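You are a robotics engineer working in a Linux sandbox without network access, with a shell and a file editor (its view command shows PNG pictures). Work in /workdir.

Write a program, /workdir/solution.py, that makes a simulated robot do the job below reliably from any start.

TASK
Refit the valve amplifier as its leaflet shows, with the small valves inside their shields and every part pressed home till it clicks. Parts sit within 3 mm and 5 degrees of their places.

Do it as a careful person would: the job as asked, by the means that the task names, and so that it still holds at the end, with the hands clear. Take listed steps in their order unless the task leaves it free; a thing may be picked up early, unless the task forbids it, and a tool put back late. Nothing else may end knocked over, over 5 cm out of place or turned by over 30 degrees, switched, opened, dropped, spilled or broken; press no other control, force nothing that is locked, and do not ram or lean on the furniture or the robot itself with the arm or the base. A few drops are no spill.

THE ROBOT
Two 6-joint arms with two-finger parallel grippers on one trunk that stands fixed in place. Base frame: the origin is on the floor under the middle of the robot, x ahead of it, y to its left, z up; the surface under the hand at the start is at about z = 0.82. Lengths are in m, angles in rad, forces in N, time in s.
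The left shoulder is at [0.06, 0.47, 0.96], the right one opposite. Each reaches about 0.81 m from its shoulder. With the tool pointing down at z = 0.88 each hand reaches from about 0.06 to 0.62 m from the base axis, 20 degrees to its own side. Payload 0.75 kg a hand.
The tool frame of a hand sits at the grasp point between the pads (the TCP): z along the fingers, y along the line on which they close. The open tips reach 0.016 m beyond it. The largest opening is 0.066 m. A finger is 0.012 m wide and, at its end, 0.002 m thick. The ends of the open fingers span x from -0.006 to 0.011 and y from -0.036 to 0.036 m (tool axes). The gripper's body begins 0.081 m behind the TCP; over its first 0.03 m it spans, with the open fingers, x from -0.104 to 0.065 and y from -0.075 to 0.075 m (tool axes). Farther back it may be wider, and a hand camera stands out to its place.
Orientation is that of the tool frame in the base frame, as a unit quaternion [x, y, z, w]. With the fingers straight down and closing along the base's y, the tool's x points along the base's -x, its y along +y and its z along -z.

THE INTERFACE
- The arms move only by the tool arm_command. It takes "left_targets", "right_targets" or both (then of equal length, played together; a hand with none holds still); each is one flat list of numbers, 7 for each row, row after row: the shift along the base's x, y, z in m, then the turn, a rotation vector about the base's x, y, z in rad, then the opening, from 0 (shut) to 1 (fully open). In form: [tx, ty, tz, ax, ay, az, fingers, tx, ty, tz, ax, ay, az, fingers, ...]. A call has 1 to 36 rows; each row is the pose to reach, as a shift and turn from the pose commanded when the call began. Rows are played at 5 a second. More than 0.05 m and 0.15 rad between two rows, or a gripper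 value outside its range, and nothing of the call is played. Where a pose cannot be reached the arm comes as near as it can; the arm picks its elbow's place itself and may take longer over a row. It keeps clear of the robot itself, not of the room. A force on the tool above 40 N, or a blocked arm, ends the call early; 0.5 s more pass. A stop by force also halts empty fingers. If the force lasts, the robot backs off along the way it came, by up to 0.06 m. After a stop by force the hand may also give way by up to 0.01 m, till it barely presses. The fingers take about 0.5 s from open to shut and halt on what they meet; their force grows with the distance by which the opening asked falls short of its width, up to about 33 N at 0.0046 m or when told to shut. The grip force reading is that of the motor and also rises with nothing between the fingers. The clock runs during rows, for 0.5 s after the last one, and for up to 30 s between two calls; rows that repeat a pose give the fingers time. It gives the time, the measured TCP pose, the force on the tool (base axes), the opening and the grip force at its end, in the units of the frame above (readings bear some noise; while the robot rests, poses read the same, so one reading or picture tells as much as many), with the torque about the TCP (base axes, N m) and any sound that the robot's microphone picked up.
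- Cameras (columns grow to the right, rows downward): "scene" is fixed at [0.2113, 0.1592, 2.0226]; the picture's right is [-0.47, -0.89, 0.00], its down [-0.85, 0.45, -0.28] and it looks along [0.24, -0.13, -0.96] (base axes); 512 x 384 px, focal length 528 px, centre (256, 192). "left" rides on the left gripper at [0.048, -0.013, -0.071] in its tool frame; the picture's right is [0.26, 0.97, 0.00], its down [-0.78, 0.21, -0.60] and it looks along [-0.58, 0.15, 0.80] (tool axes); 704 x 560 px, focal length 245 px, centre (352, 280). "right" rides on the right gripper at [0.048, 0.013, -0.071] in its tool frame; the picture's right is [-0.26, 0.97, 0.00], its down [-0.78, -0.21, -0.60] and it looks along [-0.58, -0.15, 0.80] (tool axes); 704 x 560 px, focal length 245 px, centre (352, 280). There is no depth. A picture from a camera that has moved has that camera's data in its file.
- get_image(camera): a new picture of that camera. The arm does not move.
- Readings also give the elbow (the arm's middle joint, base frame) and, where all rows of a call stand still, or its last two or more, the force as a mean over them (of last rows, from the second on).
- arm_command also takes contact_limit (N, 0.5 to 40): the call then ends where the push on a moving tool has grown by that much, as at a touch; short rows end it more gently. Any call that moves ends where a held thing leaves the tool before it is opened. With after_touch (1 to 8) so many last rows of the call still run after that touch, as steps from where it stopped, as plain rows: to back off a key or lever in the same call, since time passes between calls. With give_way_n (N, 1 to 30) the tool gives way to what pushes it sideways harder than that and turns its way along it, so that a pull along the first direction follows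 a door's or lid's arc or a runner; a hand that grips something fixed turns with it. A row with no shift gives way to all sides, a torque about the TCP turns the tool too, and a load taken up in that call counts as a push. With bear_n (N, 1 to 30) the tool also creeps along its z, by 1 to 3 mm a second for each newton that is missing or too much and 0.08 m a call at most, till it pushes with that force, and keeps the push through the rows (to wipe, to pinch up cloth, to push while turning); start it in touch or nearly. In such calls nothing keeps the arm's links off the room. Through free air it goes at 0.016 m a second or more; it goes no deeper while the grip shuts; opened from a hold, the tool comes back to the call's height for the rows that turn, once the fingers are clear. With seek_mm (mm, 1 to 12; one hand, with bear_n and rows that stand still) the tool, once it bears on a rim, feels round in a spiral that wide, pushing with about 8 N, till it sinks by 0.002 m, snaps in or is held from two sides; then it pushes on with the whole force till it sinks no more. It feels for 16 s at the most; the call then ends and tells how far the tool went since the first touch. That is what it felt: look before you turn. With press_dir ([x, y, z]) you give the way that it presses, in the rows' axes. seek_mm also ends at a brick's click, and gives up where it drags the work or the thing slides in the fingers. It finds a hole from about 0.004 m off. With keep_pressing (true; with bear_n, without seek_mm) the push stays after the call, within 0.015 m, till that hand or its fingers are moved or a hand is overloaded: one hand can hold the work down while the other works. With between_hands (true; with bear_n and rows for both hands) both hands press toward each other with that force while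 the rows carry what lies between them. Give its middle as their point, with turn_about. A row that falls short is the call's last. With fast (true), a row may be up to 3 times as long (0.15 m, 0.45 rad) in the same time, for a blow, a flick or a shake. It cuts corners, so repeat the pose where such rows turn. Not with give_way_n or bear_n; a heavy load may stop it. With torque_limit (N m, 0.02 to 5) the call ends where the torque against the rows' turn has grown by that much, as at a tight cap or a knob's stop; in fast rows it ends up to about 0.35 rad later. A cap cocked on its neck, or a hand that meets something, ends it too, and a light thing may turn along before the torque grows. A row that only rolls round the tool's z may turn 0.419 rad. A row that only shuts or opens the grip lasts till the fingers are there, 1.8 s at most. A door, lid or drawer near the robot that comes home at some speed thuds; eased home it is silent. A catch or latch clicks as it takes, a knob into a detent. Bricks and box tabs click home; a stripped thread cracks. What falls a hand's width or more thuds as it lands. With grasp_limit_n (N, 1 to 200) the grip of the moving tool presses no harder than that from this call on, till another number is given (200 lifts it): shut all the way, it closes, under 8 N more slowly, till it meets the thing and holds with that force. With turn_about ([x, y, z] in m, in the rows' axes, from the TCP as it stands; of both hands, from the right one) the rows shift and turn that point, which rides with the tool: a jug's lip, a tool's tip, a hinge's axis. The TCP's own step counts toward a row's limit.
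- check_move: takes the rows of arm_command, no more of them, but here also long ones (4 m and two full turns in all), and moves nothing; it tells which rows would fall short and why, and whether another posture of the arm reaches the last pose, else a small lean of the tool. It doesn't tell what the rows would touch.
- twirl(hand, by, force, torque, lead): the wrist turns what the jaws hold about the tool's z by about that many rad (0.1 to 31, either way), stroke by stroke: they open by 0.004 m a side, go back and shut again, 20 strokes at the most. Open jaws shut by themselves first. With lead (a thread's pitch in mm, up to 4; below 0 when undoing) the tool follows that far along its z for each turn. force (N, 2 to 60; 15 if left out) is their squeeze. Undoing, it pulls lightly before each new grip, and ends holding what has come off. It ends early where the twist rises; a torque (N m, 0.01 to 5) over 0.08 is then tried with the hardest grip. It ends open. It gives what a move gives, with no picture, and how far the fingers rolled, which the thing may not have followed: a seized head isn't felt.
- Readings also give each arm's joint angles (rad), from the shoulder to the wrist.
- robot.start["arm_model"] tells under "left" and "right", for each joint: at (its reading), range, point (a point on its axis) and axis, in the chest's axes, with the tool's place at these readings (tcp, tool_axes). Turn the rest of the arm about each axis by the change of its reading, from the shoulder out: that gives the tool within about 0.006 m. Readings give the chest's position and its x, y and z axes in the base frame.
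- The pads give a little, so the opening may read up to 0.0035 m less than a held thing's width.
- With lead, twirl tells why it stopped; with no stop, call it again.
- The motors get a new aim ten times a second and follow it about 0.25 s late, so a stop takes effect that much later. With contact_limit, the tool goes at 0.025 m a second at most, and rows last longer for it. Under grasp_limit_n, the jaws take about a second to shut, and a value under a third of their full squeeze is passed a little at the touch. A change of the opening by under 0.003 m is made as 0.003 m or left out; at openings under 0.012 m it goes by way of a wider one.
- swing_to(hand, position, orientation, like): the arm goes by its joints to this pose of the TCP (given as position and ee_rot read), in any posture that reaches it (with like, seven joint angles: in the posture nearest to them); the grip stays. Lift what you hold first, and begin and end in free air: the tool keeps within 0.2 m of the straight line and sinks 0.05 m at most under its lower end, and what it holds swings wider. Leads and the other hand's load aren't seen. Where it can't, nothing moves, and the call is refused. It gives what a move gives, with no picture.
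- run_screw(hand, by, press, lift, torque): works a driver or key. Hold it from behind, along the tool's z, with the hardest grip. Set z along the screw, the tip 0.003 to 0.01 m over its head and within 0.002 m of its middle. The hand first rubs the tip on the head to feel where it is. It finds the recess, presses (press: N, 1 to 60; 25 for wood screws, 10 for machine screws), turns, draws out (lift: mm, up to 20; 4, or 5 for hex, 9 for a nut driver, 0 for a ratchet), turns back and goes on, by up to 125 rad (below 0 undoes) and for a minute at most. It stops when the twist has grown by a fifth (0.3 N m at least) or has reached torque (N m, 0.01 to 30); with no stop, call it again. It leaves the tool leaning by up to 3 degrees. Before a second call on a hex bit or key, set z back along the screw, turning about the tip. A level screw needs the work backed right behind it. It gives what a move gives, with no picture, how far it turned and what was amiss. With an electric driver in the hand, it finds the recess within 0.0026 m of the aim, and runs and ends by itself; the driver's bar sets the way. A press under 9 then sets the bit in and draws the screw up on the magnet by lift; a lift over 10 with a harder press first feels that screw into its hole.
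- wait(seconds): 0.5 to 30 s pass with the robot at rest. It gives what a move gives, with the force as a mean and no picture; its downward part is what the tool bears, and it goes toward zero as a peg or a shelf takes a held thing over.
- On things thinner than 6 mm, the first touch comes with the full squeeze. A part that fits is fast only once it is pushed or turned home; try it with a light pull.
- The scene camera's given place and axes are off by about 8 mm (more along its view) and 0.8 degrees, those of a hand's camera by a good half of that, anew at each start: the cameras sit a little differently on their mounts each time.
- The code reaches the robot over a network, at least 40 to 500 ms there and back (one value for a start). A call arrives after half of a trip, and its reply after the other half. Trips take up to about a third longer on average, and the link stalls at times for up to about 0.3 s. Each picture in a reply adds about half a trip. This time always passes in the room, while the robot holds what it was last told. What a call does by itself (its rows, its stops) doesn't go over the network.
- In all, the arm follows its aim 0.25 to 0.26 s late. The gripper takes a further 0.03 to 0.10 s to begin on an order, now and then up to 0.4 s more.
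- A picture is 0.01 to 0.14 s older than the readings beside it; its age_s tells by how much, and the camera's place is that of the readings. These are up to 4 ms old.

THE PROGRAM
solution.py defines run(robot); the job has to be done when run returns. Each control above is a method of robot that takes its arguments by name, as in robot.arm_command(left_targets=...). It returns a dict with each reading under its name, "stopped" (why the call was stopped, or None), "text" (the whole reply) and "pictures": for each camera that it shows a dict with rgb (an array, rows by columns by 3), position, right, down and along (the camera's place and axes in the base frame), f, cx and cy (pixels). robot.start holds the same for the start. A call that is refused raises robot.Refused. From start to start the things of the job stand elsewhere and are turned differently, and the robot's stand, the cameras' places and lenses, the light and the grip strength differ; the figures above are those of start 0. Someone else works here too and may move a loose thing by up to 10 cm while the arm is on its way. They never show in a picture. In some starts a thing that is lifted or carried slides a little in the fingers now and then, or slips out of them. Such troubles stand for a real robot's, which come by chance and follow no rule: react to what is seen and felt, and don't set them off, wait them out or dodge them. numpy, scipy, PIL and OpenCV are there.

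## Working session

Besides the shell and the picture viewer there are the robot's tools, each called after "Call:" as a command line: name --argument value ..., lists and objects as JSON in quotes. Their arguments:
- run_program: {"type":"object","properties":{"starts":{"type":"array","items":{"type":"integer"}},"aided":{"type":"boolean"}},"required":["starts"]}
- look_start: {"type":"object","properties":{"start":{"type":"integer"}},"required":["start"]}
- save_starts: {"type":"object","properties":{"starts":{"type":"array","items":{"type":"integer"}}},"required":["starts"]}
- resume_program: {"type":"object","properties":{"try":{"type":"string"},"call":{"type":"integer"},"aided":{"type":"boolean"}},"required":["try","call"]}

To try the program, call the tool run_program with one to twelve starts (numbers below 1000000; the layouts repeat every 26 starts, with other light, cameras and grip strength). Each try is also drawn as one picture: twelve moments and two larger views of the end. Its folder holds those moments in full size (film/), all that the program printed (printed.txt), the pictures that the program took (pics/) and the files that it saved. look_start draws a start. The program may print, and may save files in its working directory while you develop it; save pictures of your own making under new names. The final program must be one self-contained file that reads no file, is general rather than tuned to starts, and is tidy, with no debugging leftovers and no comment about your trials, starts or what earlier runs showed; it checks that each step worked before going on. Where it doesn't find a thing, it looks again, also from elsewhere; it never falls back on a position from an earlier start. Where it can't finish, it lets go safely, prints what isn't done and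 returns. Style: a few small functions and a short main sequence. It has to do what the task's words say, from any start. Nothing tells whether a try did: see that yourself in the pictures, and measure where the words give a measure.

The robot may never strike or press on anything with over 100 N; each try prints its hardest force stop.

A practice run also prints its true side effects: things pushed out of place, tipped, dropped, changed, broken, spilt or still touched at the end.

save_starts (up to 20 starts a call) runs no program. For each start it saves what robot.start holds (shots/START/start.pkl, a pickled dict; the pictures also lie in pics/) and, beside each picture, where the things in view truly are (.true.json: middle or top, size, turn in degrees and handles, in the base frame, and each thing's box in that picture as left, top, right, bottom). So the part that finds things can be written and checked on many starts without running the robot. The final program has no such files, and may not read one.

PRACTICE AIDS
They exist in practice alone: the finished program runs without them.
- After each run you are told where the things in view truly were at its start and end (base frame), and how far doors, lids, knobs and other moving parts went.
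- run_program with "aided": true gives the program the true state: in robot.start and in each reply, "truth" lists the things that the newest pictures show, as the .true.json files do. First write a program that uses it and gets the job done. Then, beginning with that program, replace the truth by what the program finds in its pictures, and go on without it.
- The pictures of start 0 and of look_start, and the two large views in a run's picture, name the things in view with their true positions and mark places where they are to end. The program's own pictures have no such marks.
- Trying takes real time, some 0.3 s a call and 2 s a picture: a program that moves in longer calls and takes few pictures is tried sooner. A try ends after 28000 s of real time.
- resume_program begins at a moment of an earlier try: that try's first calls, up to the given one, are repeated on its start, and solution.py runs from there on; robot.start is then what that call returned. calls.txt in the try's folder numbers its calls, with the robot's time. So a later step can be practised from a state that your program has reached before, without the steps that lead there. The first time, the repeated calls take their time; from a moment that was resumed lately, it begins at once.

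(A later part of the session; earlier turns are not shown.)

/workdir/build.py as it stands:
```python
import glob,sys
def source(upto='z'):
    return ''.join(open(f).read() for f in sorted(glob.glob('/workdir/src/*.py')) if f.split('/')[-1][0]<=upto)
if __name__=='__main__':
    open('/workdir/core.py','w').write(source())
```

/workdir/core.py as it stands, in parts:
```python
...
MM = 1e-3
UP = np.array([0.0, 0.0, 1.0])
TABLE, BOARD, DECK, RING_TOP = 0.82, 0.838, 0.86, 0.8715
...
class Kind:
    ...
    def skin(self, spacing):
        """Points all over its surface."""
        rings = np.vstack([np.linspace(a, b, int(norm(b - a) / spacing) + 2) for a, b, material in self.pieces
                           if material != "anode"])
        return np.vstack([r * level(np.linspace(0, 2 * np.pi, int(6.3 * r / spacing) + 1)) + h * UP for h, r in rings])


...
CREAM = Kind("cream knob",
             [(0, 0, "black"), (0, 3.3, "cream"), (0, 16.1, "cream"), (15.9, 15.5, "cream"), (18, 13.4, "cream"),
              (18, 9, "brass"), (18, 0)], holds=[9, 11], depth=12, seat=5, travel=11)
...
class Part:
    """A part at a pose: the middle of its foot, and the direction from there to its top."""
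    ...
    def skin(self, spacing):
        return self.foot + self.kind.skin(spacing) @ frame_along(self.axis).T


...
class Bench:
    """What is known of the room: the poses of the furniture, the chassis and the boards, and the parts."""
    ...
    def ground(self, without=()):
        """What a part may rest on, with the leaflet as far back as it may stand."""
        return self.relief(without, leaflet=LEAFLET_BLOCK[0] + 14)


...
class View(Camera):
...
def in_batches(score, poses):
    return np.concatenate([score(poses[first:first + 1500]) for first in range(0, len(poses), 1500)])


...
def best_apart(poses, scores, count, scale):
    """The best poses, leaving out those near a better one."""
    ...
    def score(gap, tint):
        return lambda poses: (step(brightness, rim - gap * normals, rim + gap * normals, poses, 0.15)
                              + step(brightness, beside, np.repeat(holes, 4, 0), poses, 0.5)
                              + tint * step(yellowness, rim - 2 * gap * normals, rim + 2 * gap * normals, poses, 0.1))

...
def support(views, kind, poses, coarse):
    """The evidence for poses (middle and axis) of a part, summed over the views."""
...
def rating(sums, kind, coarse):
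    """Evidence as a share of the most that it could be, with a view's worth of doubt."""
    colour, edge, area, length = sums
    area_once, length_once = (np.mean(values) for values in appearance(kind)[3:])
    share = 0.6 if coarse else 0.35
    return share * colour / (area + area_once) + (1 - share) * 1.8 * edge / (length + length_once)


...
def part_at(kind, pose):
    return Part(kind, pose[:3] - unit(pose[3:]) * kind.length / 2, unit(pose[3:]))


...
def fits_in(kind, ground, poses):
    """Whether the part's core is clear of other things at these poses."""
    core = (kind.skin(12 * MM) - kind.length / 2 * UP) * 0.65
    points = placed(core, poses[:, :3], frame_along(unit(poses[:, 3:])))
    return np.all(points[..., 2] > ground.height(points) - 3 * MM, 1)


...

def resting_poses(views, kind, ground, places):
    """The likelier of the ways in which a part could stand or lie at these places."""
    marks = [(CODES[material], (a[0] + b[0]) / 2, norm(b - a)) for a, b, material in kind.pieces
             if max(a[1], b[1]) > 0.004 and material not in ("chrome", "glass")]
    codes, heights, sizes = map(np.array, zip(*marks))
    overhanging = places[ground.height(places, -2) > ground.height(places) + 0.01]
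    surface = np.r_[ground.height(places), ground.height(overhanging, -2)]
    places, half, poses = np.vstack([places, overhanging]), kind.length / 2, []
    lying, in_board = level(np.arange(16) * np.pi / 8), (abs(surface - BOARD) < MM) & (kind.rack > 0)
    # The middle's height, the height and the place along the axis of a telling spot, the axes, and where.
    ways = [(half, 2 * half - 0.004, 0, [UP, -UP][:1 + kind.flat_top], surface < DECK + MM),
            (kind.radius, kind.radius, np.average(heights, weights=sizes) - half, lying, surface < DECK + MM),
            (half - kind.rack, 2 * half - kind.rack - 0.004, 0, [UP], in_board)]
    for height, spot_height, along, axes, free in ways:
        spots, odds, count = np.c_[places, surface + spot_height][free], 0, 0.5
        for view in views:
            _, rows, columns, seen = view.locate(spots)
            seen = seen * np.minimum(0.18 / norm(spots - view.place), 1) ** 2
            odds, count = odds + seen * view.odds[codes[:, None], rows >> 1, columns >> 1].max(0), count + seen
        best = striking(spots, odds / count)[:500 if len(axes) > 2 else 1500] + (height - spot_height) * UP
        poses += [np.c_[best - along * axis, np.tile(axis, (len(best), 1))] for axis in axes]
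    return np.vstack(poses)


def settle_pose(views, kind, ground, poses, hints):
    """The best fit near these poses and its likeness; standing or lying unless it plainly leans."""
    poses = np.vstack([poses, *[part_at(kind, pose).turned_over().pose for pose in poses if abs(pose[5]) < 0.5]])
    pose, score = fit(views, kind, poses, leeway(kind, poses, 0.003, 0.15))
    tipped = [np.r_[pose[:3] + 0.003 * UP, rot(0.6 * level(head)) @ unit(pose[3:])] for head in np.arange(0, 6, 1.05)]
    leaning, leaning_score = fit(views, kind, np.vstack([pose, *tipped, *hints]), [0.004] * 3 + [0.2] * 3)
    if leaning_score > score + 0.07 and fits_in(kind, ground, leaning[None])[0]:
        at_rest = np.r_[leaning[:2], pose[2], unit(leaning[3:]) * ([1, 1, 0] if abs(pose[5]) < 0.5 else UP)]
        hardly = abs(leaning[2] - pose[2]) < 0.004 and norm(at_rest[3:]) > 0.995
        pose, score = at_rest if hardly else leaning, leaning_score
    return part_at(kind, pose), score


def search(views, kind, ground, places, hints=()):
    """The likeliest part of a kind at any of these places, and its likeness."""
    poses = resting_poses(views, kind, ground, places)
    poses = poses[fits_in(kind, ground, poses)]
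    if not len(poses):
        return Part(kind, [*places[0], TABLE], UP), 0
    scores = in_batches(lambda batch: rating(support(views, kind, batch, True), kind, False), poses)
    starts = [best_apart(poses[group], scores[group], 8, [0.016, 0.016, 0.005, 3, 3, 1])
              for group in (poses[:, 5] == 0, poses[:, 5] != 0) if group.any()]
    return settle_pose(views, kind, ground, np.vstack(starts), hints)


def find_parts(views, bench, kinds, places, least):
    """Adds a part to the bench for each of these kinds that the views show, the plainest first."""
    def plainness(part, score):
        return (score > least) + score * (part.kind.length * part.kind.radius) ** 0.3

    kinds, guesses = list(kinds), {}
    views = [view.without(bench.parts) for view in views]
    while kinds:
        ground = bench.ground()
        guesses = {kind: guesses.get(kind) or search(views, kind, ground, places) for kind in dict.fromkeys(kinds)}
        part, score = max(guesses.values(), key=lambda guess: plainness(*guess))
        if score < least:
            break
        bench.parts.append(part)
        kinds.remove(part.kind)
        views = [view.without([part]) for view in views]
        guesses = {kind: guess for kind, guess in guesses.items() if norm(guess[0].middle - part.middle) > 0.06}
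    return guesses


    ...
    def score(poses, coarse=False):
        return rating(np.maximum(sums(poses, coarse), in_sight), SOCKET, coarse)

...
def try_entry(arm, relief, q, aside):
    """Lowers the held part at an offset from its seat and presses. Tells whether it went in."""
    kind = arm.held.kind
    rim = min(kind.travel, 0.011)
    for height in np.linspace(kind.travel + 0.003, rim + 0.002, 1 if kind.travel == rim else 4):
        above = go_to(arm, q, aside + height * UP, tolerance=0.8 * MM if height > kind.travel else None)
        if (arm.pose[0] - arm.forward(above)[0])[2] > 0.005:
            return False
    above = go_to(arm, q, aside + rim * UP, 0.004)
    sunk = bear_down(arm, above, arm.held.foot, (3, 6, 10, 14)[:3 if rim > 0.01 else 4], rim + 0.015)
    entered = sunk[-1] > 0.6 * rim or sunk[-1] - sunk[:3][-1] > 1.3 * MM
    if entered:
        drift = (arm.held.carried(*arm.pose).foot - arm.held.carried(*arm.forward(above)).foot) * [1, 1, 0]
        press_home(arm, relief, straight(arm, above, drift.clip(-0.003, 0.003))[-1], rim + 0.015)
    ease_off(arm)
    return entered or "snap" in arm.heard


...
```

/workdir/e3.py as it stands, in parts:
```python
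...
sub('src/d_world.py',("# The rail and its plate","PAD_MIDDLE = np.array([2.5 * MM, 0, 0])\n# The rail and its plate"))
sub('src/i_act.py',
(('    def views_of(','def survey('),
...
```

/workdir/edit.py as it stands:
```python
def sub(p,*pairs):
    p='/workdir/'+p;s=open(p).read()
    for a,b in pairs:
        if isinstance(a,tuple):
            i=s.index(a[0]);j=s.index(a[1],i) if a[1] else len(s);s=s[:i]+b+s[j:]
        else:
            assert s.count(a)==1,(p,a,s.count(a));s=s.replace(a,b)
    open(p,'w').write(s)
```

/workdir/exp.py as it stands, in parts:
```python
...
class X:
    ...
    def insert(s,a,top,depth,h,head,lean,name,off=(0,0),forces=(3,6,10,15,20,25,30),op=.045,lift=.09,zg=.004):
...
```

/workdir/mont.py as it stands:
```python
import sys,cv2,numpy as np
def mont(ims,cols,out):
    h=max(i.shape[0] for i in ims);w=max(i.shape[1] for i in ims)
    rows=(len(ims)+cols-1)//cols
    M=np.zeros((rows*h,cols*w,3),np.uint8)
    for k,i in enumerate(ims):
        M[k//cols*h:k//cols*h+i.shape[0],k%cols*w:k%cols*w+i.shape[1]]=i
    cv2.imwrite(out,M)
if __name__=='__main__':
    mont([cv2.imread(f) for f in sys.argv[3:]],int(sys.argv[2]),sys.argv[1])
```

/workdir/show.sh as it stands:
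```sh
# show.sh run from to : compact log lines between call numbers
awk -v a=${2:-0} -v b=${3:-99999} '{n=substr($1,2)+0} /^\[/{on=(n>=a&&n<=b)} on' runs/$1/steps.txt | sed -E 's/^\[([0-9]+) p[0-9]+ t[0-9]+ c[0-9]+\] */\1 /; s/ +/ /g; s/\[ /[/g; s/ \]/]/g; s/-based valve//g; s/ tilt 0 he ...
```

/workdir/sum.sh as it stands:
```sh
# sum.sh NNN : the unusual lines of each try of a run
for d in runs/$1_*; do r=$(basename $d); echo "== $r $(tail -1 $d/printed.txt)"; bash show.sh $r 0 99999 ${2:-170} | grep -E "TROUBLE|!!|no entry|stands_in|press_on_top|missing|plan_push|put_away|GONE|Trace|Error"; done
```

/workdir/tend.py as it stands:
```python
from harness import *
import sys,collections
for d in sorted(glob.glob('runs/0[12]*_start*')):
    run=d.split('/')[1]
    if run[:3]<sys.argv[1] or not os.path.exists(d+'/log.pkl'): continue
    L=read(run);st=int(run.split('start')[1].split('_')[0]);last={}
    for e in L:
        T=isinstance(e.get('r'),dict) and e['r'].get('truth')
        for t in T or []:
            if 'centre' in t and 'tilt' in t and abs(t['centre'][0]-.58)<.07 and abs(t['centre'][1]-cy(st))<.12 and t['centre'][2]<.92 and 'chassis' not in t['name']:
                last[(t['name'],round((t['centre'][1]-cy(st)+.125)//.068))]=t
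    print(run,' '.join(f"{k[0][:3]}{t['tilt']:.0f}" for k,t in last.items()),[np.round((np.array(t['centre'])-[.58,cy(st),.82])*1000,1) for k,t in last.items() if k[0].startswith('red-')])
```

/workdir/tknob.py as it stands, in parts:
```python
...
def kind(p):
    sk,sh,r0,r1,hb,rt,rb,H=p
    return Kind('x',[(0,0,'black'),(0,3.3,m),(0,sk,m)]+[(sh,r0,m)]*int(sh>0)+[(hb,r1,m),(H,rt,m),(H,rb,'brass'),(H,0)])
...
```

```bash
cd /workdir; ls; cat solution.py | head -3; ls runs | tail -8; ls runs/026_start109 | head; grep -c striking core.py src/g_find.py; bash show.sh 026_start109 70 101 500; bash show.sh 026_start109 505 600 200; bash show.sh 026_start112 355 410 220; bash show.sh 026_start113 395 435 200
```

```text
__pycache__
aims.py
am.py
ba1.py
build.py
core.py
data.py
dev.py
e1.py
e2.py
e3.py
e4.py
edit.py
em.py
ev.py
exp.py
fitall.py
harness.py
kin.py
lint.py
lst.py
mont.py
pics
recal.py
rp.py
runs
shots
show.sh
solution.py
src
src_old
start0
stub.py
sum.sh
t.py
t2.py
t3.py
tacc.py
tcal.py
tedge.py
tend.py
tentry.py
tfit.py
tfit2.py
tflip.py
theld.py
tknob.py
tknob2.py
tleaf.py
tmiss.py
tmoved.py
tplan.py
trank.py
trank2.py
tred.py
treg.py
tsearch.py
tshape.py
tterms.py
tview.py
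tview2.py
tway.py
tway2.py
v
vis.py
import sys; sys.path.insert(0,'/workdir')
from dev import run
025_start107
025_start108
026_start109
026_start110
026_start111
026_start112
026_start113
026_start114
calls.txt
film.png
log.pkl
ov_107_look.jpg
ov_125_held.jpg
ov_145_look.jpg
ov_159_held.jpg
ov_174_look.jpg
ov_186_held.jpg
ov_209_look.jpg
core.py:2
src/g_find.py:2
76 missing [('cream knob [39.1 270.2 16.1] tilt 90 head -1', np.float64(0.17))]
100 boards {'left': array([-37. , 276.8, 6.]), 'right': array([-31. , -287.1, 1.])}
100 cap [-8.1 280.5 41.5]; shield [2.2 -211.4 31.6] tilt 90 head -82; shield [-51.3 -283. 31.6] tilt 90 head 31; red [-15.7 351.9 58.5]; black [-55.9 202.1 52.]; black [0.9 208.8 52.]; brown knob [-129.8 -369.8 9.] tilt 180 head 0; brown knob [-113.5 -279.5 12.3] tilt 90 head -171; jewel [-1.4 -359.5 26.5]; small valve [-73.7 344.1 38.]; small valve [-64.8 273.2 38.]; cream knob [47.6 337.6 12.1] tilt 63 head 1
100 STEP 1 red
513 look cream knob [47.8 324.1 11.3] tilt 69 head -3 0.30 8 way 0.51 0.49 err [132.9 480. 2.3] tt 180
513 plan 8.1 left hf [13.5 0. 12.] ang -90.0 to cream knob [-190. 175.8 16.1] tilt 90 head -90
520 TROUBLE fit_part the fingers missed the cream knob
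538 inspect 1:0.14/0.09 2:0.43/0.05 3:0.2/0.04 4:0.23/0.04 7:0.27/0.03 8:0.26/0.03 9:0.39/0.1 ch [0.3 -0. 0.] 0.26 
538 take_stock
572 boards {'left': array([-38.5, 277.1, 7.]), 'right': array([-30.7, -287.3, 0.])}
572 brown knob [-130. -369.4 9.] tilt 180 head 0; brown knob [-114. -279.6 12.3] tilt 90 head -168; cream knob [-85.5 -156.2 9.] tilt 180 head 0
572 STEP 10 cream knob
578 look cream knob [-85.2 -155.7 9.] tilt 180 head 0 0.34 3 way 1.10 err [-0.1 0.3 -0.] tt 180
578 plan 15.6 right hf [8.3 0. 5.1] ang -140.0 to cream knob [-190. -164.2 16.1] tilt 90 head 90
586 picked w 29.9 hf [7.2 -0. 4.4] ang -140.0 settle 1x [-0.2 -0.1 -0.6] 0.4d last [-0.2 -1. 0.]
593 held [-0.3 -0.3 -1.5] turn 0.0 s 0.36 tilt 90.0 err [-0.5 0.2 0.2] tt 90 
597 set down
358 held [-0.4 -0.5 -0.] [-0. 0.2 0.1] [-0.1 -0.6 -1.1] turn 0.2 s 0.11 tilt 0.2 err [-0.9 -0.1 -2.8] tt 0 ch [0.4 0.3 -0.1] 0.23 
366 bear 10 sunk [0.4 2.4 8.8 12.6] [6.0, -4.4, 12.4] settle 0x [-0.5 0.3 -1.3] 0.3d
371 bear 31 sunk [12.6 12.8 16.5 20.3 20.5 20.6] [-0.3, 0.6, 39.9] 
374 !! left stopped in row 3 (left hand): the force on the tool passed its limit at 42 N (the readings
374 bear 31 sunk [20.6] [4.9, -3.5, 0.2] 
377 bear 31 sunk [17.9 19.3 19.3 19.5] [-11.1, 9.0, 32.2] 
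380 bear 31 sunk [19.5 19.4 19.6 19.7] [-14.1, 9.3, 31.8] 
383 bear 31 sunk [19.7 20.3 20.4 20.5] [-7.5, 5.4, 32.1] 
388 stands_in_seat True
400 bear 33 sunk [1.3 3.8 4.4 4.9 5. 5.6 6.4] [-4.0, 3.4, 26.2] heard: snap settle 1x [0.7 0.3 0.4] 0.3d
403 press_on_top True
403 STEP 8 shield
405 bear 10 sunk [1.2 3.7 11.3 11.8] [-4.9, -6.1, 12.6] settle 5x [-0.6 0.3 -0.1] 0.4d
409 bear 31 sunk [11.8 12. 13.2 24.5 36.7] [0.2, 1.4, 24.4] 
414 stands_in_seat True
428 bear 33 sunk [1.3 3.6 3.3 3.6 3.9 4. 5.2] [-4.8, -5.4, 24.2] heard: snap settle 2x [1. -0.3 -0.3] 0.4d
431 press_on_top True
431 STEP 9 jewel
```

```bash
cd /workdir && python mont.py v/m.jpg 1 runs/026_start109/ov_513_look.jpg runs/026_start109/ov_578_look.jpg runs/026_start112/ov_358_held.jpg; python - <<'E'
import glob,re,collections,numpy as np
D=collections.defaultdict(list);N=collections.defaultdict(list)
for f in glob.glob('/workdir/runs/0[12]*_*/steps.txt'):
    if f.split('/')[3][:3]<'019': continue
    for l in open(f):
        m=re.search(r'STEP \d+ (.*)',l)
        if m: kind=m.group(1)
        m=re.search(r'bear (31|10|14) sunk \[([^\]]*)\]',l)
        if m:
            s=[float(x) for x in m.group(2).split()]
            if 'snap' in l: D[kind].append(s[-1])
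            elif m.group(1)=='31': N[kind].append(s[-1])
for k in D: print(k,len(D[k]),np.percentile(D[k],[0,50,90]).round(1),sorted(D[k])[-5:],'none',sorted(N[k]))
E
```

```text
red-based valve 35 [ 8.9 10.2 11.2] [11.2, 11.2, 11.3, 11.4, 11.5] none [9.0]
blue capacitor 36 [ 9.4 11.  11.5] [11.5, 11.5, 11.6, 11.8, 11.9] none []
black-based valve 71 [ 9.3 10.9 12.1] [12.5, 12.6, 12.7, 12.8, 13.1] none []
small valve 72 [5.3 6.8 7.3] [7.5, 7.6, 7.7, 7.7, 7.9] none []
valve shield 69 [10.  12.9 15.1] [16.8, 17.0, 18.5, 19.1, 19.5] none [12.6, 19.5, 19.7, 20.5, 20.6, 20.6, 36.7]
red pilot jewel 36 [4.2 7.3 8. ] [8.0, 8.0, 8.0, 8.2, 8.9] none []
cream knob 36 [ 9.3 12.2 13.4] [13.3, 13.4, 13.4, 13.4, 13.6] none []
brown knob 73 [ 9.9 11.9 12.7] [12.7, 12.8, 12.8, 13.7, 14.0] none [9.4, 10.4]
```

View /workdir/v/m.jpg

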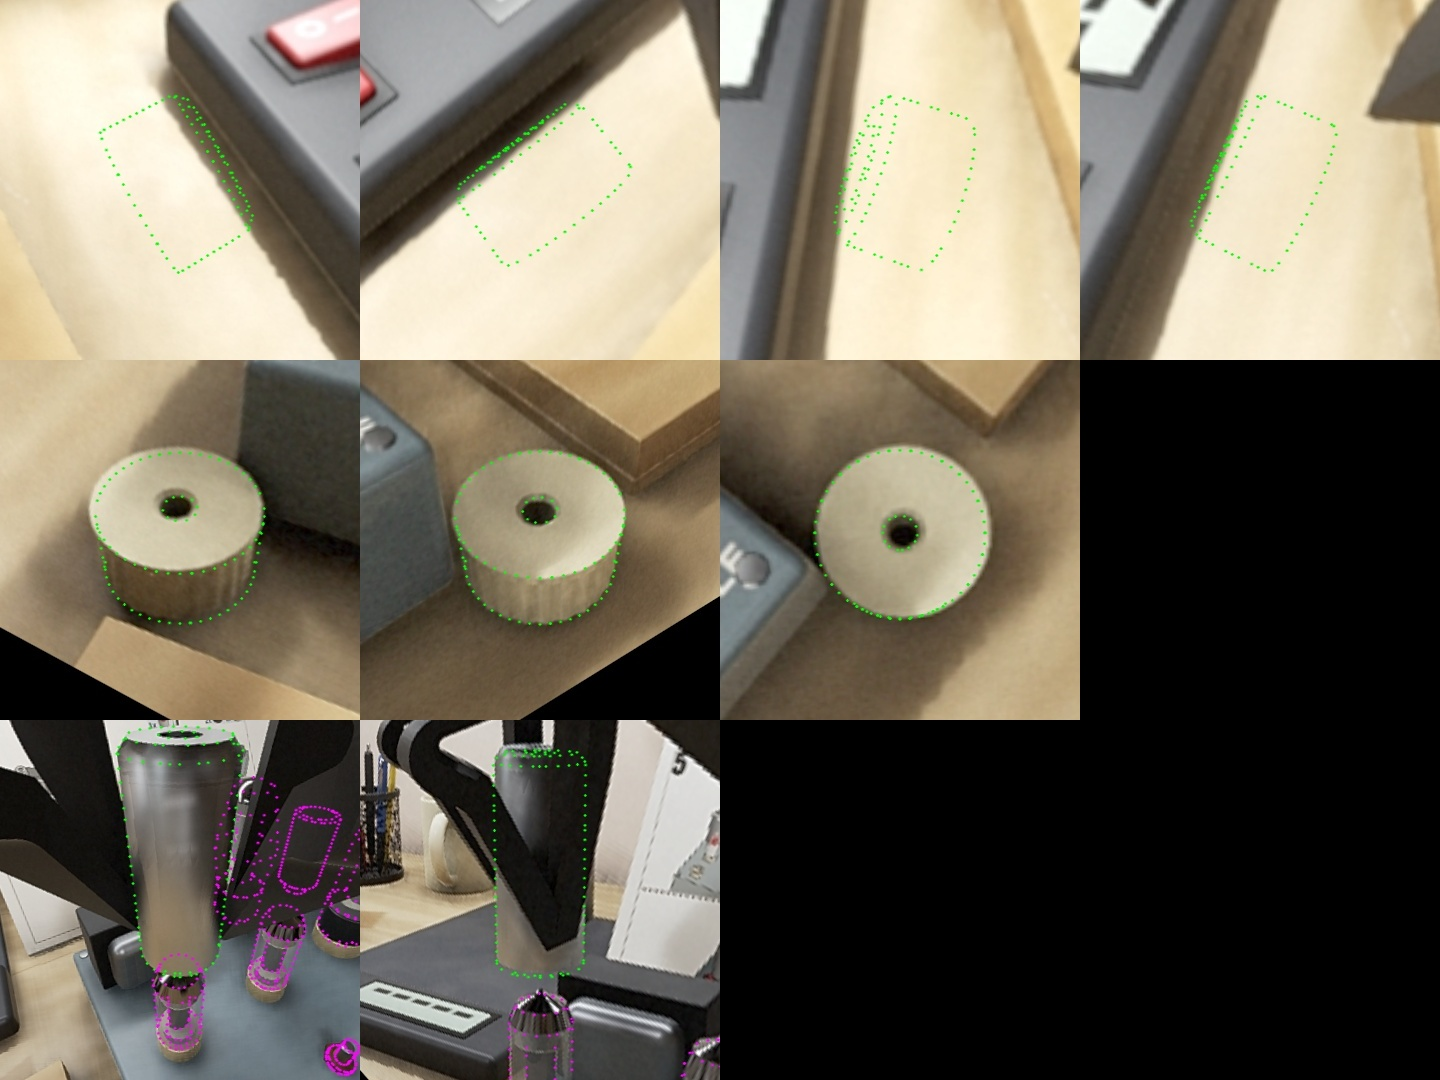

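```bash
cd /workdir && python - <<'E'
from edit import sub
sub('src/g_find.py',
('''def resting_poses(views, kind, ground, places):
    """The likelier of the ways in which a part could stand or lie at these places."""
''','''def resting_poses(views, kind, ground, places, breadth):
    """The ways in which a part could lie at so many of these places, or stand at five times as many."""
'''),
("[:500 if len(axes) > 2 else 1500]","[:breadth * (1 if len(axes) > 2 else 5)]"),
('''    if leaning_score > score + 0.07 and fits_in(kind, ground, leaning[None])[0]:
''','''    sunken = part_at(kind, leaning).skin(4 * MM)[:, 2].min() < TABLE - 0.004
    if leaning_score > score + 0.07 and fits_in(kind, ground, leaning[None])[0] and not sunken:
'''),
(('def search(','def find_parts('),'''def search(views, kind, ground, places, hints=()):
    """The likeliest part of a kind at any of these places, and its likeness; sought more widely if that is poor."""
    guesses = [(Part(kind, [*places[0], TABLE], UP), 0)]
    for breadth in (400, 4000):
        poses = resting_poses(views, kind, ground, places, breadth)
        poses = poses[in_batches(functools.partial(fits_in, kind, ground), poses)]
        if len(poses):
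            scores = in_batches(lambda batch: rating(support(views, kind, batch, True), kind, False), poses)
            starts = [best_apart(poses[group], scores[group], 8, [0.016, 0.016, 0.005, 3, 3, 1])
                      for group in (poses[:, 5] == 0, poses[:, 5] != 0) if group.any()]
            guesses.append(settle_pose(views, kind, ground, np.vstack(starts), hints))
        if guesses[-1][1] > 0.23 or breadth > len(places):
            break
    return max(guesses, key=lambda guess: guess[1])


'''),
('''    return np.concatenate([score(poses[first:first + 1500]) for first in range(0, len(poses), 1500)])''',
'''    return np.concatenate([score(batch) for batch in np.array_split(poses, len(poses) // 1500 + 1)])'''))
sub('src/i_act.py',
('''    rim = min(kind.travel, 0.011)
''','''    rim = min(kind.travel, 0.011)
    deepest = rim + 0.005  # beyond that the part is sliding in the fingers
'''),
("else 4], rim + 0.015)","else 4], deepest)"),("[-1], rim + 0.015)","[-1], deepest)"))
E
python build.py; python lint.py core.py; python - <<'E'
import sys; sys.path.insert(0,'/workdir')
from core import *
b=Bench(np.array([.58,0,0]));g=b.ground();P=np.zeros((0,6));print(P[in_batches(functools.partial(fits_in,CREAM,g),P)].shape)
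E
```

```text
once: ['numpy']
(0, 6)
```

Call:
run_program --starts '[109,115,116,117,118,119]' --aided true

```text
start 109: the program ran to its end; ended at 2033 s after 794 calls; force stops 0; side effects: none; picture: runs/027_start109/film.png
truly, at the start (base frame, m): red-based valve middle [0.564, 0.346, 0.878], turned -83.0 degrees; blue capacitor middle [0.573, 0.275, 0.861], turned -83.0 degrees; black-based valve middle [0.582, 0.204, 0.872], turned -83.0 degrees; black-based valve middle [0.525, 0.196, 0.872], turned -83.0 degrees; small valve middle [0.507, 0.339, 0.858], turned -83.0 degrees; small valve middle [0.516, 0.268, 0.858], turned -83.0 degrees; valve shield middle [0.529, -0.288, 0.852], turned 90.0 degrees; valve shield middle [0.582, -0.216, 0.852], turned -169.0 degrees; red pilot jewel middle [0.579, -0.365, 0.846], turned -90.0 degrees; cream knob middle [0.493, -0.161, 0.837], turned 70.0 degrees; brown knob middle [0.466, -0.285, 0.832], turned 100.0 degrees; brown knob middle [0.45, -0.376, 0.829], turned -28.0 degrees; padded envelope middle [0.35, -0.81, 0.827], turned -88.0 degrees; valve board middle [0.544, 0.271, 0.829], turned -83.0 degrees; thank-you card middle [0.58, -0.71, 0.82], turned -90.0 degrees; amplifier chassis middle [0.58, -0.005, 0.864], turned -90.0 degrees
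truly, at the end (base frame, m): red-based valve middle [0.627, 0.02, 0.914], turned -23.0 degrees; blue capacitor middle [0.627, -0.047, 0.897], turned 96.0 degrees; black-based valve middle [0.572, -0.097, 0.907], turned -3.0 degrees; black-based valve middle [0.572, -0.027, 0.907], turned -143.0 degrees; small valve middle [0.572, 0.103, 0.893], turned -103.0 degrees; valve shield middle [0.572, 0.103, 0.895], turned -107.0 degrees; valve shield middle [0.572, 0.043, 0.895], turned -161.0 degrees; red pilot jewel middle [0.522, 0.103, 0.882], turned -151.0 degrees; cream knob middle [0.523, 0.043, 0.874], turned -58.0 degrees; brown knob middle [0.522, -0.027, 0.874], turned -68.0 degrees; brown knob middle [0.522, -0.097, 0.874], turned 122.0 degrees; postal scale tare button middle [0.525, 0.48, 0.849], slid to -0.0 (shut 0.0, open 0.003); postal scale power switch middle [0.524, 0.645, 0.851], turned to -10.0 degrees (shut -10.0, open 10.0); padded envelope middle [0.35, -0.81, 0.827], turned -88.0 degrees; knob board middle [0.55, -0.293, 0.829], turned -90.0 degrees; valve board middle [0.544, 0.272, 0.829], turned -83.0 degrees
truly, parts that move: postal scale tare button slides from 0 (shut) to 3 (open) mm: -0 at the start, -0 to -0 on the way, -0 at the end; postal scale power switch turns from -10 (shut) to 10 (open) degrees: -10 at the start, -10 to -10 on the way, -10 at the end; barcode scanner power switch turns from -10 (shut) to 10 (open) degrees: -10 at the start, -10 to -10 on the way, -10 at the end; impulse sealer timer dial turns from 0 (shut) to 120 (open) degrees: 0 at the start, 0 to 0 on the way, 0 at the end; impulse sealer arm turns from -48 (shut) to 0 (open) degrees: -48 at the start, -48 to -48 on the way, -48 at the end
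Trouble: the valve shield is not where it was
calls 794 pics 207 cpu 228 real 2287 MB 430

start 115: the program ran to its end; ended at 1434 s after 671 calls; force stops 0; side effects: none; picture: runs/027_start115/film.png
truly, at the start (base frame, m): red-based valve middle [0.595, 0.364, 0.878], turned -99.0 degrees; blue capacitor middle [0.583, 0.293, 0.861], turned -99.0 degrees; black-based valve middle [0.571, 0.222, 0.872], turned -99.0 degrees; black-based valve middle [0.514, 0.232, 0.872], turned -99.0 degrees; small valve middle [0.506, 0.41, 0.83], turned 156.0 degrees; small valve middle [0.526, 0.303, 0.858], turned -99.0 degrees; valve shield middle [0.576, -0.211, 0.87], turned -66.0 degrees; valve shield middle [0.625, -0.325, 0.852], turned -169.0 degrees; red pilot jewel middle [0.616, -0.403, 0.829], turned 98.0 degrees; cream knob middle [0.53, -0.249, 0.847], turned 151.0 degrees; brown knob middle [0.667, -0.41, 0.829], turned 81.0 degrees; brown knob middle [0.532, -0.409, 0.829], turned -105.0 degrees; postal scale power switch middle [0.524, 0.645, 0.851], turned to -10.0 degrees (shut -10.0, open 10.0); amplifier chassis middle [0.58, -0.005, 0.864], turned -90.0 degrees; knob board middle [0.578, -0.288, 0.829], turned -66.0 degrees; postal scale tare button middle [0.525, 0.48, 0.849], slid to -0.0 (shut 0.0, open 0.003)
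truly, at the end (base frame, m): red-based valve middle [0.627, 0.019, 0.914], turned -40.0 degrees; blue capacitor middle [0.627, -0.047, 0.897], turned -25.0 degrees; black-based valve middle [0.572, -0.097, 0.907], turned -128.0 degrees; black-based valve middle [0.572, -0.027, 0.907], turned -179.0 degrees; small valve middle [0.571, 0.043, 0.894], turned -113.0 degrees; small valve middle [0.572, 0.103, 0.893], turned -109.0 degrees; valve shield middle [0.572, 0.103, 0.895], turned -8.0 degrees; valve shield middle [0.572, 0.043, 0.895], turned -175.0 degrees; red pilot jewel middle [0.522, 0.103, 0.882], turned -151.0 degrees; cream knob middle [0.523, 0.043, 0.874], turned -159.0 degrees; brown knob middle [0.522, -0.097, 0.874], turned -11.0 degrees; brown knob middle [0.522, -0.027, 0.874], turned -166.0 degrees; postal scale tare button middle [0.525, 0.48, 0.849], slid to -0.0 (shut 0.0, open 0.003); postal scale power switch middle [0.524, 0.645, 0.851], turned to -10.0 degrees (shut -10.0, open 10.0); padded envelope middle [0.35, -0.81, 0.827], turned -88.0 degrees; valve board middle [0.554, 0.298, 0.829], turned -99.0 degrees
truly, parts that move: postal scale power switch turns from -10 (shut) to 10 (open) degrees: -10 at the start, -10 to -10 on the way, -10 at the end; postal scale tare button slides from 0 (shut) to 3 (open) mm: -0 at the start, -0 to -0 on the way, -0 at the end; barcode scanner power switch turns from -10 (shut) to 10 (open) degrees: -10 at the start, -10 to -10 on the way, -10 at the end; impulse sealer timer dial turns from 0 (shut) to 120 (open) degrees: 0 at the start, 0 to 0 on the way, 0 at the end; impulse sealer arm turns from -48 (shut) to 0 (open) degrees: -48 at the start, -48 to -48 on the way, -48 at the end; tape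 gun tape roll turns from 0 (shut) to 360 (open) degrees: 0 at the start, 0 to 0 on the way, 0 at the end
calls 671 pics 169 cpu 138 real 1696 MB 400

start 116: the program ran to its end; ended at 1292 s after 583 calls; force stops 0; side effects: none; picture: runs/027_start116/film.png
truly, at the start (base frame, m): red-based valve middle [0.564, 0.326, 0.878], turned -89.0 degrees; blue capacitor middle [0.565, 0.254, 0.861], turned -89.0 degrees; black-based valve middle [0.566, 0.182, 0.872], turned -89.0 degrees; black-based valve middle [0.508, 0.181, 0.872], turned -89.0 degrees; small valve middle [0.506, 0.325, 0.858], turned -89.0 degrees; small valve middle [0.507, 0.253, 0.858], turned -89.0 degrees; valve shield middle [0.635, -0.253, 0.87], turned -95.0 degrees; valve shield middle [0.51, -0.323, 0.834], turned 173.0 degrees; red pilot jewel middle [0.622, -0.396, 0.846], turned -95.0 degrees; cream knob middle [0.578, -0.264, 0.847], turned 4.0 degrees; brown knob middle [0.584, -0.312, 0.847], turned -169.0 degrees; brown knob middle [0.565, -0.391, 0.847], turned -95.0 degrees; postal scale power switch middle [0.525, 0.595, 0.851], turned to -10.0 degrees (shut -10.0, open 10.0); postal scale tare button middle [0.525, 0.43, 0.849], slid to -0.0 (shut 0.0, open 0.003); amplifier chassis middle [0.58, -0.055, 0.864], turned -90.0 degrees; postal scale middle [0.65, 0.51, 0.843], turned -90.0 degrees
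truly, at the end (base frame, m): red-based valve middle [0.627, -0.03, 0.914], turned -140.0 degrees; blue capacitor middle [0.627, -0.097, 0.897], turned 97.0 degrees; black-based valve middle [0.572, -0.147, 0.907], turned 72.0 degrees; black-based valve middle [0.572, -0.078, 0.907], turned -174.0 degrees; small valve middle [0.572, 0.053, 0.893], turned -59.0 degrees; valve shield middle [0.572, 0.053, 0.895], turned -150.0 degrees; valve shield middle [0.572, -0.007, 0.895], turned 115.0 degrees; red pilot jewel middle [0.522, 0.053, 0.882], turned -85.0 degrees; cream knob middle [0.523, -0.007, 0.874], turned -46.0 degrees; brown knob middle [0.522, -0.077, 0.874], turned -140.0 degrees; brown knob middle [0.522, -0.147, 0.874], turned -105.0 degrees; postal scale middle [0.65, 0.51, 0.843], turned -90.0 degrees; valve board middle [0.536, 0.254, 0.829], turned -89.0 degrees; knob board middle [0.599, -0.322, 0.829], turned -95.0 degrees
truly, parts that move: postal scale power switch turns from -10 (shut) to 10 (open) degrees: -10 at the start, -10 to -10 on the way, -10 at the end; postal scale tare button slides from 0 (shut) to 3 (open) mm: -0 at the start, -0 to -0 on the way, -0 at the end; barcode scanner power switch turns from -10 (shut) to 10 (open) degrees: -10 at the start, -10 to -10 on the way, -10 at the end; impulse sealer arm turns from -48 (shut) to 0 (open) degrees: -48 at the start, -48 to -48 on the way, -48 at the end; impulse sealer timer dial turns from 0 (shut) to 120 (open) degrees: 0 at the start, 0 to 0 on the way, 0 at the end
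calls 583 pics 129 cpu 101 real 1531 MB 400

start 117: the program ran to its end; ended at 1533 s after 653 calls; force stops 0; side effects: none; picture: runs/027_start117/film.png
truly, at the start (base frame, m): red-based valve middle [0.566, 0.262, 0.878], turned -92.0 degrees; blue capacitor middle [0.563, 0.19, 0.861], turned -92.0 degrees; black-based valve middle [0.56, 0.118, 0.872], turned -92.0 degrees; black-based valve middle [0.502, 0.121, 0.872], turned -92.0 degrees; small valve middle [0.508, 0.265, 0.858], turned -92.0 degrees; small valve middle [0.505, 0.193, 0.858], turned -92.0 degrees; valve shield middle [0.638, -0.296, 0.852], turned 125.0 degrees; valve shield middle [0.628, -0.408, 0.852], turned -173.0 degrees; red pilot jewel middle [0.636, -0.456, 0.846], turned -86.0 degrees; cream knob middle [0.506, -0.275, 0.829], turned 168.0 degrees; brown knob middle [0.554, -0.426, 0.847], turned 135.0 degrees; brown knob middle [0.603, -0.54, 0.829], turned 111.0 degrees; postal scale power switch middle [0.524, 0.545, 0.851], turned to -10.0 degrees (shut -10.0, open 10.0); amplifier chassis middle [0.58, -0.105, 0.864], turned -90.0 degrees; postal scale tare button middle [0.525, 0.38, 0.849], slid to -0.0 (shut 0.0, open 0.003); knob board middle [0.602, -0.386, 0.829], turned -86.0 degrees
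truly, at the end (base frame, m): red-based valve middle [0.627, -0.08, 0.914], turned 12.0 degrees; blue capacitor middle [0.627, -0.147, 0.897], turned 6.0 degrees; black-based valve middle [0.572, -0.197, 0.907], turned -55.0 degrees; black-based valve middle [0.572, -0.127, 0.907], turned -153.0 degrees; valve shield middle [0.572, 0.003, 0.895], turned -165.0 degrees; valve shield middle [0.572, -0.057, 0.895], turned 160.0 degrees; red pilot jewel middle [0.522, 0.003, 0.882], turned -35.0 degrees; cream knob middle [0.523, -0.057, 0.874], turned -90.0 degrees; brown knob middle [0.522, -0.127, 0.874], turned 135.0 degrees; brown knob middle [0.522, -0.197, 0.874], turned 11.0 degrees; postal scale tare button middle [0.525, 0.38, 0.849], slid to -0.0 (shut 0.0, open 0.003); knob board middle [0.602, -0.386, 0.829], turned -86.0 degrees; postal scale middle [0.65, 0.46, 0.843], turned -90.0 degrees
truly, parts that move: postal scale power switch turns from -10 (shut) to 10 (open) degrees: -10 at the start, -10 to -10 on the way, -10 at the end; postal scale tare button slides from 0 (shut) to 3 (open) mm: -0 at the start, -0 to -0 on the way, -0 at the end; barcode scanner power switch turns from -10 (shut) to 10 (open) degrees: -10 at the start, -10 to -10 on the way, -10 at the end; impulse sealer timer dial turns from 0 (shut) to 120 (open) degrees: 0 at the start, 0 to 0 on the way, 0 at the end; impulse sealer arm turns from -48 (shut) to 0 (open) degrees: -48 at the start, -48 to -48 on the way, -48 at the end; tape gun tape roll turns from 0 (shut) to 360 (open) degrees: 0 at the start, 0 to 0 on the way, 0 at the end
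calls 653 pics 151 cpu 122 real 1778 MB 402

start 118: the program ran to its end; ended at 1549 s after 661 calls; force stops 0; side effects: none; picture: runs/027_start118/film.png
truly, at the start (base frame, m): red-based valve middle [0.594, 0.242, 0.878], turned -90.0 degrees; blue capacitor middle [0.594, 0.17, 0.861], turned -90.0 degrees; black-based valve middle [0.594, 0.098, 0.872], turned -90.0 degrees; black-based valve middle [0.472, 0.082, 0.835], turned -172.0 degrees; small valve middle [0.536, 0.242, 0.858], turned -90.0 degrees; small valve middle [0.536, 0.17, 0.858], turned -90.0 degrees; valve shield middle [0.637, -0.296, 0.852], turned -114.0 degrees; valve shield middle [0.604, -0.386, 0.87], turned -101.0 degrees; red pilot jewel middle [0.59, -0.457, 0.846], turned -101.0 degrees; cream knob middle [0.525, -0.262, 0.835], turned 86.0 degrees; brown knob middle [0.554, -0.406, 0.847], turned -89.0 degrees; brown knob middle [0.526, -0.353, 0.847], turned 102.0 degrees; postal scale power switch middle [0.525, 0.545, 0.851], turned to -10.0 degrees (shut -10.0, open 10.0); amplifier chassis middle [0.58, -0.105, 0.864], turned -90.0 degrees; knob board middle [0.576, -0.38, 0.829], turned -101.0 degrees; postal scale tare button middle [0.525, 0.38, 0.849], slid to -0.0 (shut 0.0, open 0.003)
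truly, at the end (base frame, m): red-based valve middle [0.626, -0.08, 0.914], turned 21.0 degrees; blue capacitor middle [0.627, -0.147, 0.897], turned -100.0 degrees; black-based valve middle [0.572, -0.127, 0.907], turned -152.0 degrees; black-based valve middle [0.573, -0.197, 0.907], turned 140.0 degrees; valve shield middle [0.572, -0.057, 0.895], turned 174.0 degrees; valve shield middle [0.572, 0.003, 0.895], turned -43.0 degrees; red pilot jewel middle [0.522, 0.003, 0.882], turned -41.0 degrees; cream knob middle [0.523, -0.057, 0.874], turned 7.0 degrees; brown knob middle [0.522, -0.127, 0.874], turned -90.0 degrees; brown knob middle [0.522, -0.197, 0.874], turned 103.0 degrees; postal scale power switch middle [0.525, 0.545, 0.851], turned to -10.0 degrees (shut -10.0, open 10.0); postal scale tare button middle [0.525, 0.38, 0.849], slid to -0.0 (shut 0.0, open 0.003); knob board middle [0.575, -0.38, 0.829], turned -101.0 degrees; postal scale middle [0.65, 0.46, 0.843], turned -90.0 degrees
truly, parts that move: postal scale power switch turns from -10 (shut) to 10 (open) degrees: -10 at the start, -10 to -10 on the way, -10 at the end; postal scale tare button slides from 0 (shut) to 3 (open) mm: -0 at the start, -0 to -0 on the way, -0 at the end; barcode scanner power switch turns from -10 (shut) to 10 (open) degrees: -10 at the start, -10 to -10 on the way, -10 at the end; impulse sealer timer dial turns from 0 (shut) to 120 (open) degrees: 0 at the start, 0 to 0 on the way, 0 at the end; impulse sealer arm turns from -48 (shut) to 0 (open) degrees: -48 at the start, -48 to -48 on the way, -48 at the end
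calls 661 pics 154 cpu 119 real 1758 MB 401

start 119: the program ran to its end; ended at 1553 s after 687 calls; force stops 0; side effects: none; picture: runs/027_start119/film.png
truly, at the start (base frame, m): red-based valve middle [0.596, 0.355, 0.878], turned -88.0 degrees; blue capacitor middle [0.599, 0.283, 0.861], turned -88.0 degrees; black-based valve middle [0.602, 0.211, 0.872], turned -88.0 degrees; black-based valve middle [0.544, 0.208, 0.872], turned -88.0 degrees; small valve middle [0.538, 0.352, 0.858], turned -88.0 degrees; small valve middle [0.494, 0.268, 0.83], turned -90.0 degrees; valve shield middle [0.596, -0.214, 0.87], turned -93.0 degrees; valve shield middle [0.566, -0.286, 0.852], turned -168.0 degrees; red pilot jewel middle [0.588, -0.357, 0.846], turned -93.0 degrees; cream knob middle [0.485, -0.262, 0.835], turned 64.0 degrees; brown knob middle [0.556, -0.399, 0.832], turned 4.0 degrees; brown knob middle [0.454, -0.349, 0.829], turned -97.0 degrees; postal scale power switch middle [0.525, 0.645, 0.851], turned to -10.0 degrees (shut -10.0, open 10.0); amplifier chassis middle [0.58, -0.005, 0.864], turned -90.0 degrees; postal scale tare button middle [0.525, 0.48, 0.849], slid to -0.0 (shut 0.0, open 0.003); knob board middle [0.563, -0.284, 0.829], turned -93.0 degrees
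truly, at the end (base frame, m): red-based valve middle [0.628, 0.019, 0.914], turned -37.0 degrees; blue capacitor middle [0.627, -0.047, 0.897], turned 67.0 degrees; black-based valve middle [0.572, -0.097, 0.907], turned 73.0 degrees; black-based valve middle [0.573, -0.028, 0.907], turned -58.0 degrees; small valve middle [0.572, 0.103, 0.893], turned -98.0 degrees; valve shield middle [0.572, 0.103, 0.895], turned -58.0 degrees; valve shield middle [0.572, 0.043, 0.895], turned -162.0 degrees; red pilot jewel middle [0.522, 0.103, 0.882], turned -161.0 degrees; cream knob middle [0.523, 0.043, 0.874], turned -115.0 degrees; brown knob middle [0.522, -0.097, 0.874], turned 26.0 degrees; brown knob middle [0.522, -0.027, 0.874], turned 17.0 degrees; postal scale tare button middle [0.525, 0.48, 0.849], slid to -0.0 (shut 0.0, open 0.003); padded envelope middle [0.35, -0.81, 0.827], turned -88.0 degrees; knob board middle [0.563, -0.284, 0.829], turned -94.0 degrees; postal scale middle [0.65, 0.56, 0.843], turned -90.0 degrees; valve board middle [0.571, 0.282, 0.829], turned -88.0 degrees
truly, parts that move: postal scale power switch turns from -10 (shut) to 10 (open) degrees: -10 at the start, -10 to -10 on the way, -10 at the end; postal scale tare button slides from 0 (shut) to 3 (open) mm: -0 at the start, -0 to -0 on the way, -0 at the end; barcode scanner power switch turns from -10 (shut) to 10 (open) degrees: -10 at the start, -10 to -10 on the way, -10 at the end; impulse sealer timer dial turns from 0 (shut) to 120 (open) degrees: 0 at the start, 0 to 0 on the way, 0 at the end; impulse sealer arm turns from -48 (shut) to 0 (open) degrees: -48 at the start, -48 to -48 on the way, -48 at the end
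calls 687 pics 166 cpu 129 real 1784 MB 402
```

```bash
cd /workdir; bash sum.sh 027; python tend.py 027
```

```text
== 027_start109 calls 794 pics 207 cpu 228 real 2287 MB 430
76 missing [('cream knob [43.8 362.6 16.1] tilt 90 head -15', np.float64(0.15))]
100 missing [('cream knob [45.6 360.5 16.1] tilt 90 head -6', np.float64(0.13))]
406 TROUBLE fit_part the shield is not where it was
== 027_start115 calls 671 pics 169 cpu 138 real 1696 MB 400
76 missing [('small valve [-78.8 414.6 10.2] tilt 90 head -106', np.float64(0.18))]
321 plan_push 4.1 ('left', array([-38.92, -28.1 , 0.]))
== 027_start116 calls 583 pics 129 cpu 101 real 1531 MB 400
== 027_start117 calls 653 pics 151 cpu 122 real 1778 MB 402
501 no entry [0. 0. 0.]
515 no entry [0. 0. 0.]
== 027_start118 calls 661 pics 154 cpu 119 real 1758 MB 401
504 plan_push 4.0 ('right', array([-27.84, 2.96, 0.]))
== 027_start119 calls 687 pics 166 cpu 129 real 1784 MB 402
335 plan_push 2.8 ('left', array([-0.51, -98. , 0.]))
027_start109 red1 blu0 bla1 bla0 sma0 sma0 val0 val0 red0 cre0 bro0 bro0 [array([47., 25., 94.])]
027_start115 red1 blu0 bla1 bla0 sma0 sma2 val0 val0 red0 cre0 bro0 bro0 [array([47., 24., 94.])]
027_start116 red0 blu0 bla1 bla1 sma0 sma1 val0 val0 red0 cre0 bro0 bro0 [array([47., 25., 94.])]
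027_start117 red1 blu1 bla0 bla0 sma0 sma0 val0 val0 red0 cre0 bro0 bro0 [array([47., 25., 94.])]
027_start118 red2 blu0 bla1 bla1 sma2 sma1 val0 val0 red0 cre0 bro0 bro0 [array([46., 25., 94.])]
027_start119 red1 blu0 bla1 bla1 sma0 sma0 val0 val0 red0 cre0 bro0 bro0 [array([48., 24., 94.])]
```

```bash
cd /workdir; ls runs/027_start109/pics | wc -l; bash show.sh 027_start109 70 126 520; bash show.sh 027_start109 370 470 260
```

```text
420
76 missing [('cream knob [43.8 362.6 16.1] tilt 90 head -15', np.float64(0.15))]
100 missing [('cream knob [45.6 360.5 16.1] tilt 90 head -6', np.float64(0.13))]
124 boards {'left': array([-37.5, 276.7, 6.]), 'right': array([-30.9, -286.7, 0.])}
124 cap [-8.1 280.6 41.5]; shield [-51.3 -282.9 31.6] tilt 90 head 32; shield [1.9 -211.4 31.6] tilt 90 head -83; black [-56.1 201.8 52.]; brown knob [-129.5 -369.8 9.] tilt 180 head 0; red [-16.5 351.5 58.5]; black [1.2 208.7 52.]; brown knob [-113.7 -279.2 12.3] tilt 90 head -171; jewel [-1. -359.2 26.5]; small valve [-73.8 344.3 38.]; small valve [-64.7 273. 38.]; cream knob [-87.9 -154.4 16.1] tilt 90 head 71
124 STEP 1 red
375 look shield [-50.9 -282.4 31.6] tilt 90 head 31 0.41 5 way 0.06 0.34 err [0.3 0.6 -0.4] tt 90
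375 plan 8.5 right hf [18.5 0. 8.] ang -90.0 to shield [-190. 5.5 13.6] tilt 90 head 90
383 picked w 27.4 hf [18.6 -0. 7.4] ang -90.0 settle 2x [-0.6 0.2 -0.6] 0.5d last [-0.2 -0.3 0.]
389 held [0.4 1. -0.] turn 0.2 s 0.34 tilt 89.9 err [-0.6 -0.8 -2.6] tt 90 
394 set down
406 TROUBLE fit_part the shield is not where it was
424 inspect 1:0.15/0.11 2:0.43/0.06 3:0.22/0.06 4:0.19/0.05 5:0.19/0.06 6:0.18/0.06 ch [-0. -0.4 -0.2] 0.24 
424 take_stock
458 boards {'left': array([-37.6, 276.2, 7.]), 'right': array([-31. , -286.7, 0.])}
458 shield [2. -211. 31.6] tilt 90 head -83; brown knob [-129.7 -369.4 9.] tilt 180 head 0; shield [-160.5 112.6 13.6] tilt 90 head 39; brown knob [-114. -279.1 12.3] tilt 90 head -171; jewel [-1.3 -358.2 26.5]; cream knob [-85.1 -157.9 9.] tilt 180 head 0
458 STEP 7 shield
469 look shield [-160.5 110.8 13.6] tilt 90 head 39 0.40 5 way 0.42 0.60 err [-0.5 0.7 -0.4] tt 90
469 plan 5.2 left hf [31.1 0. 24.5] ang -60.0 to shield [-9.1 108. 74.1]
```

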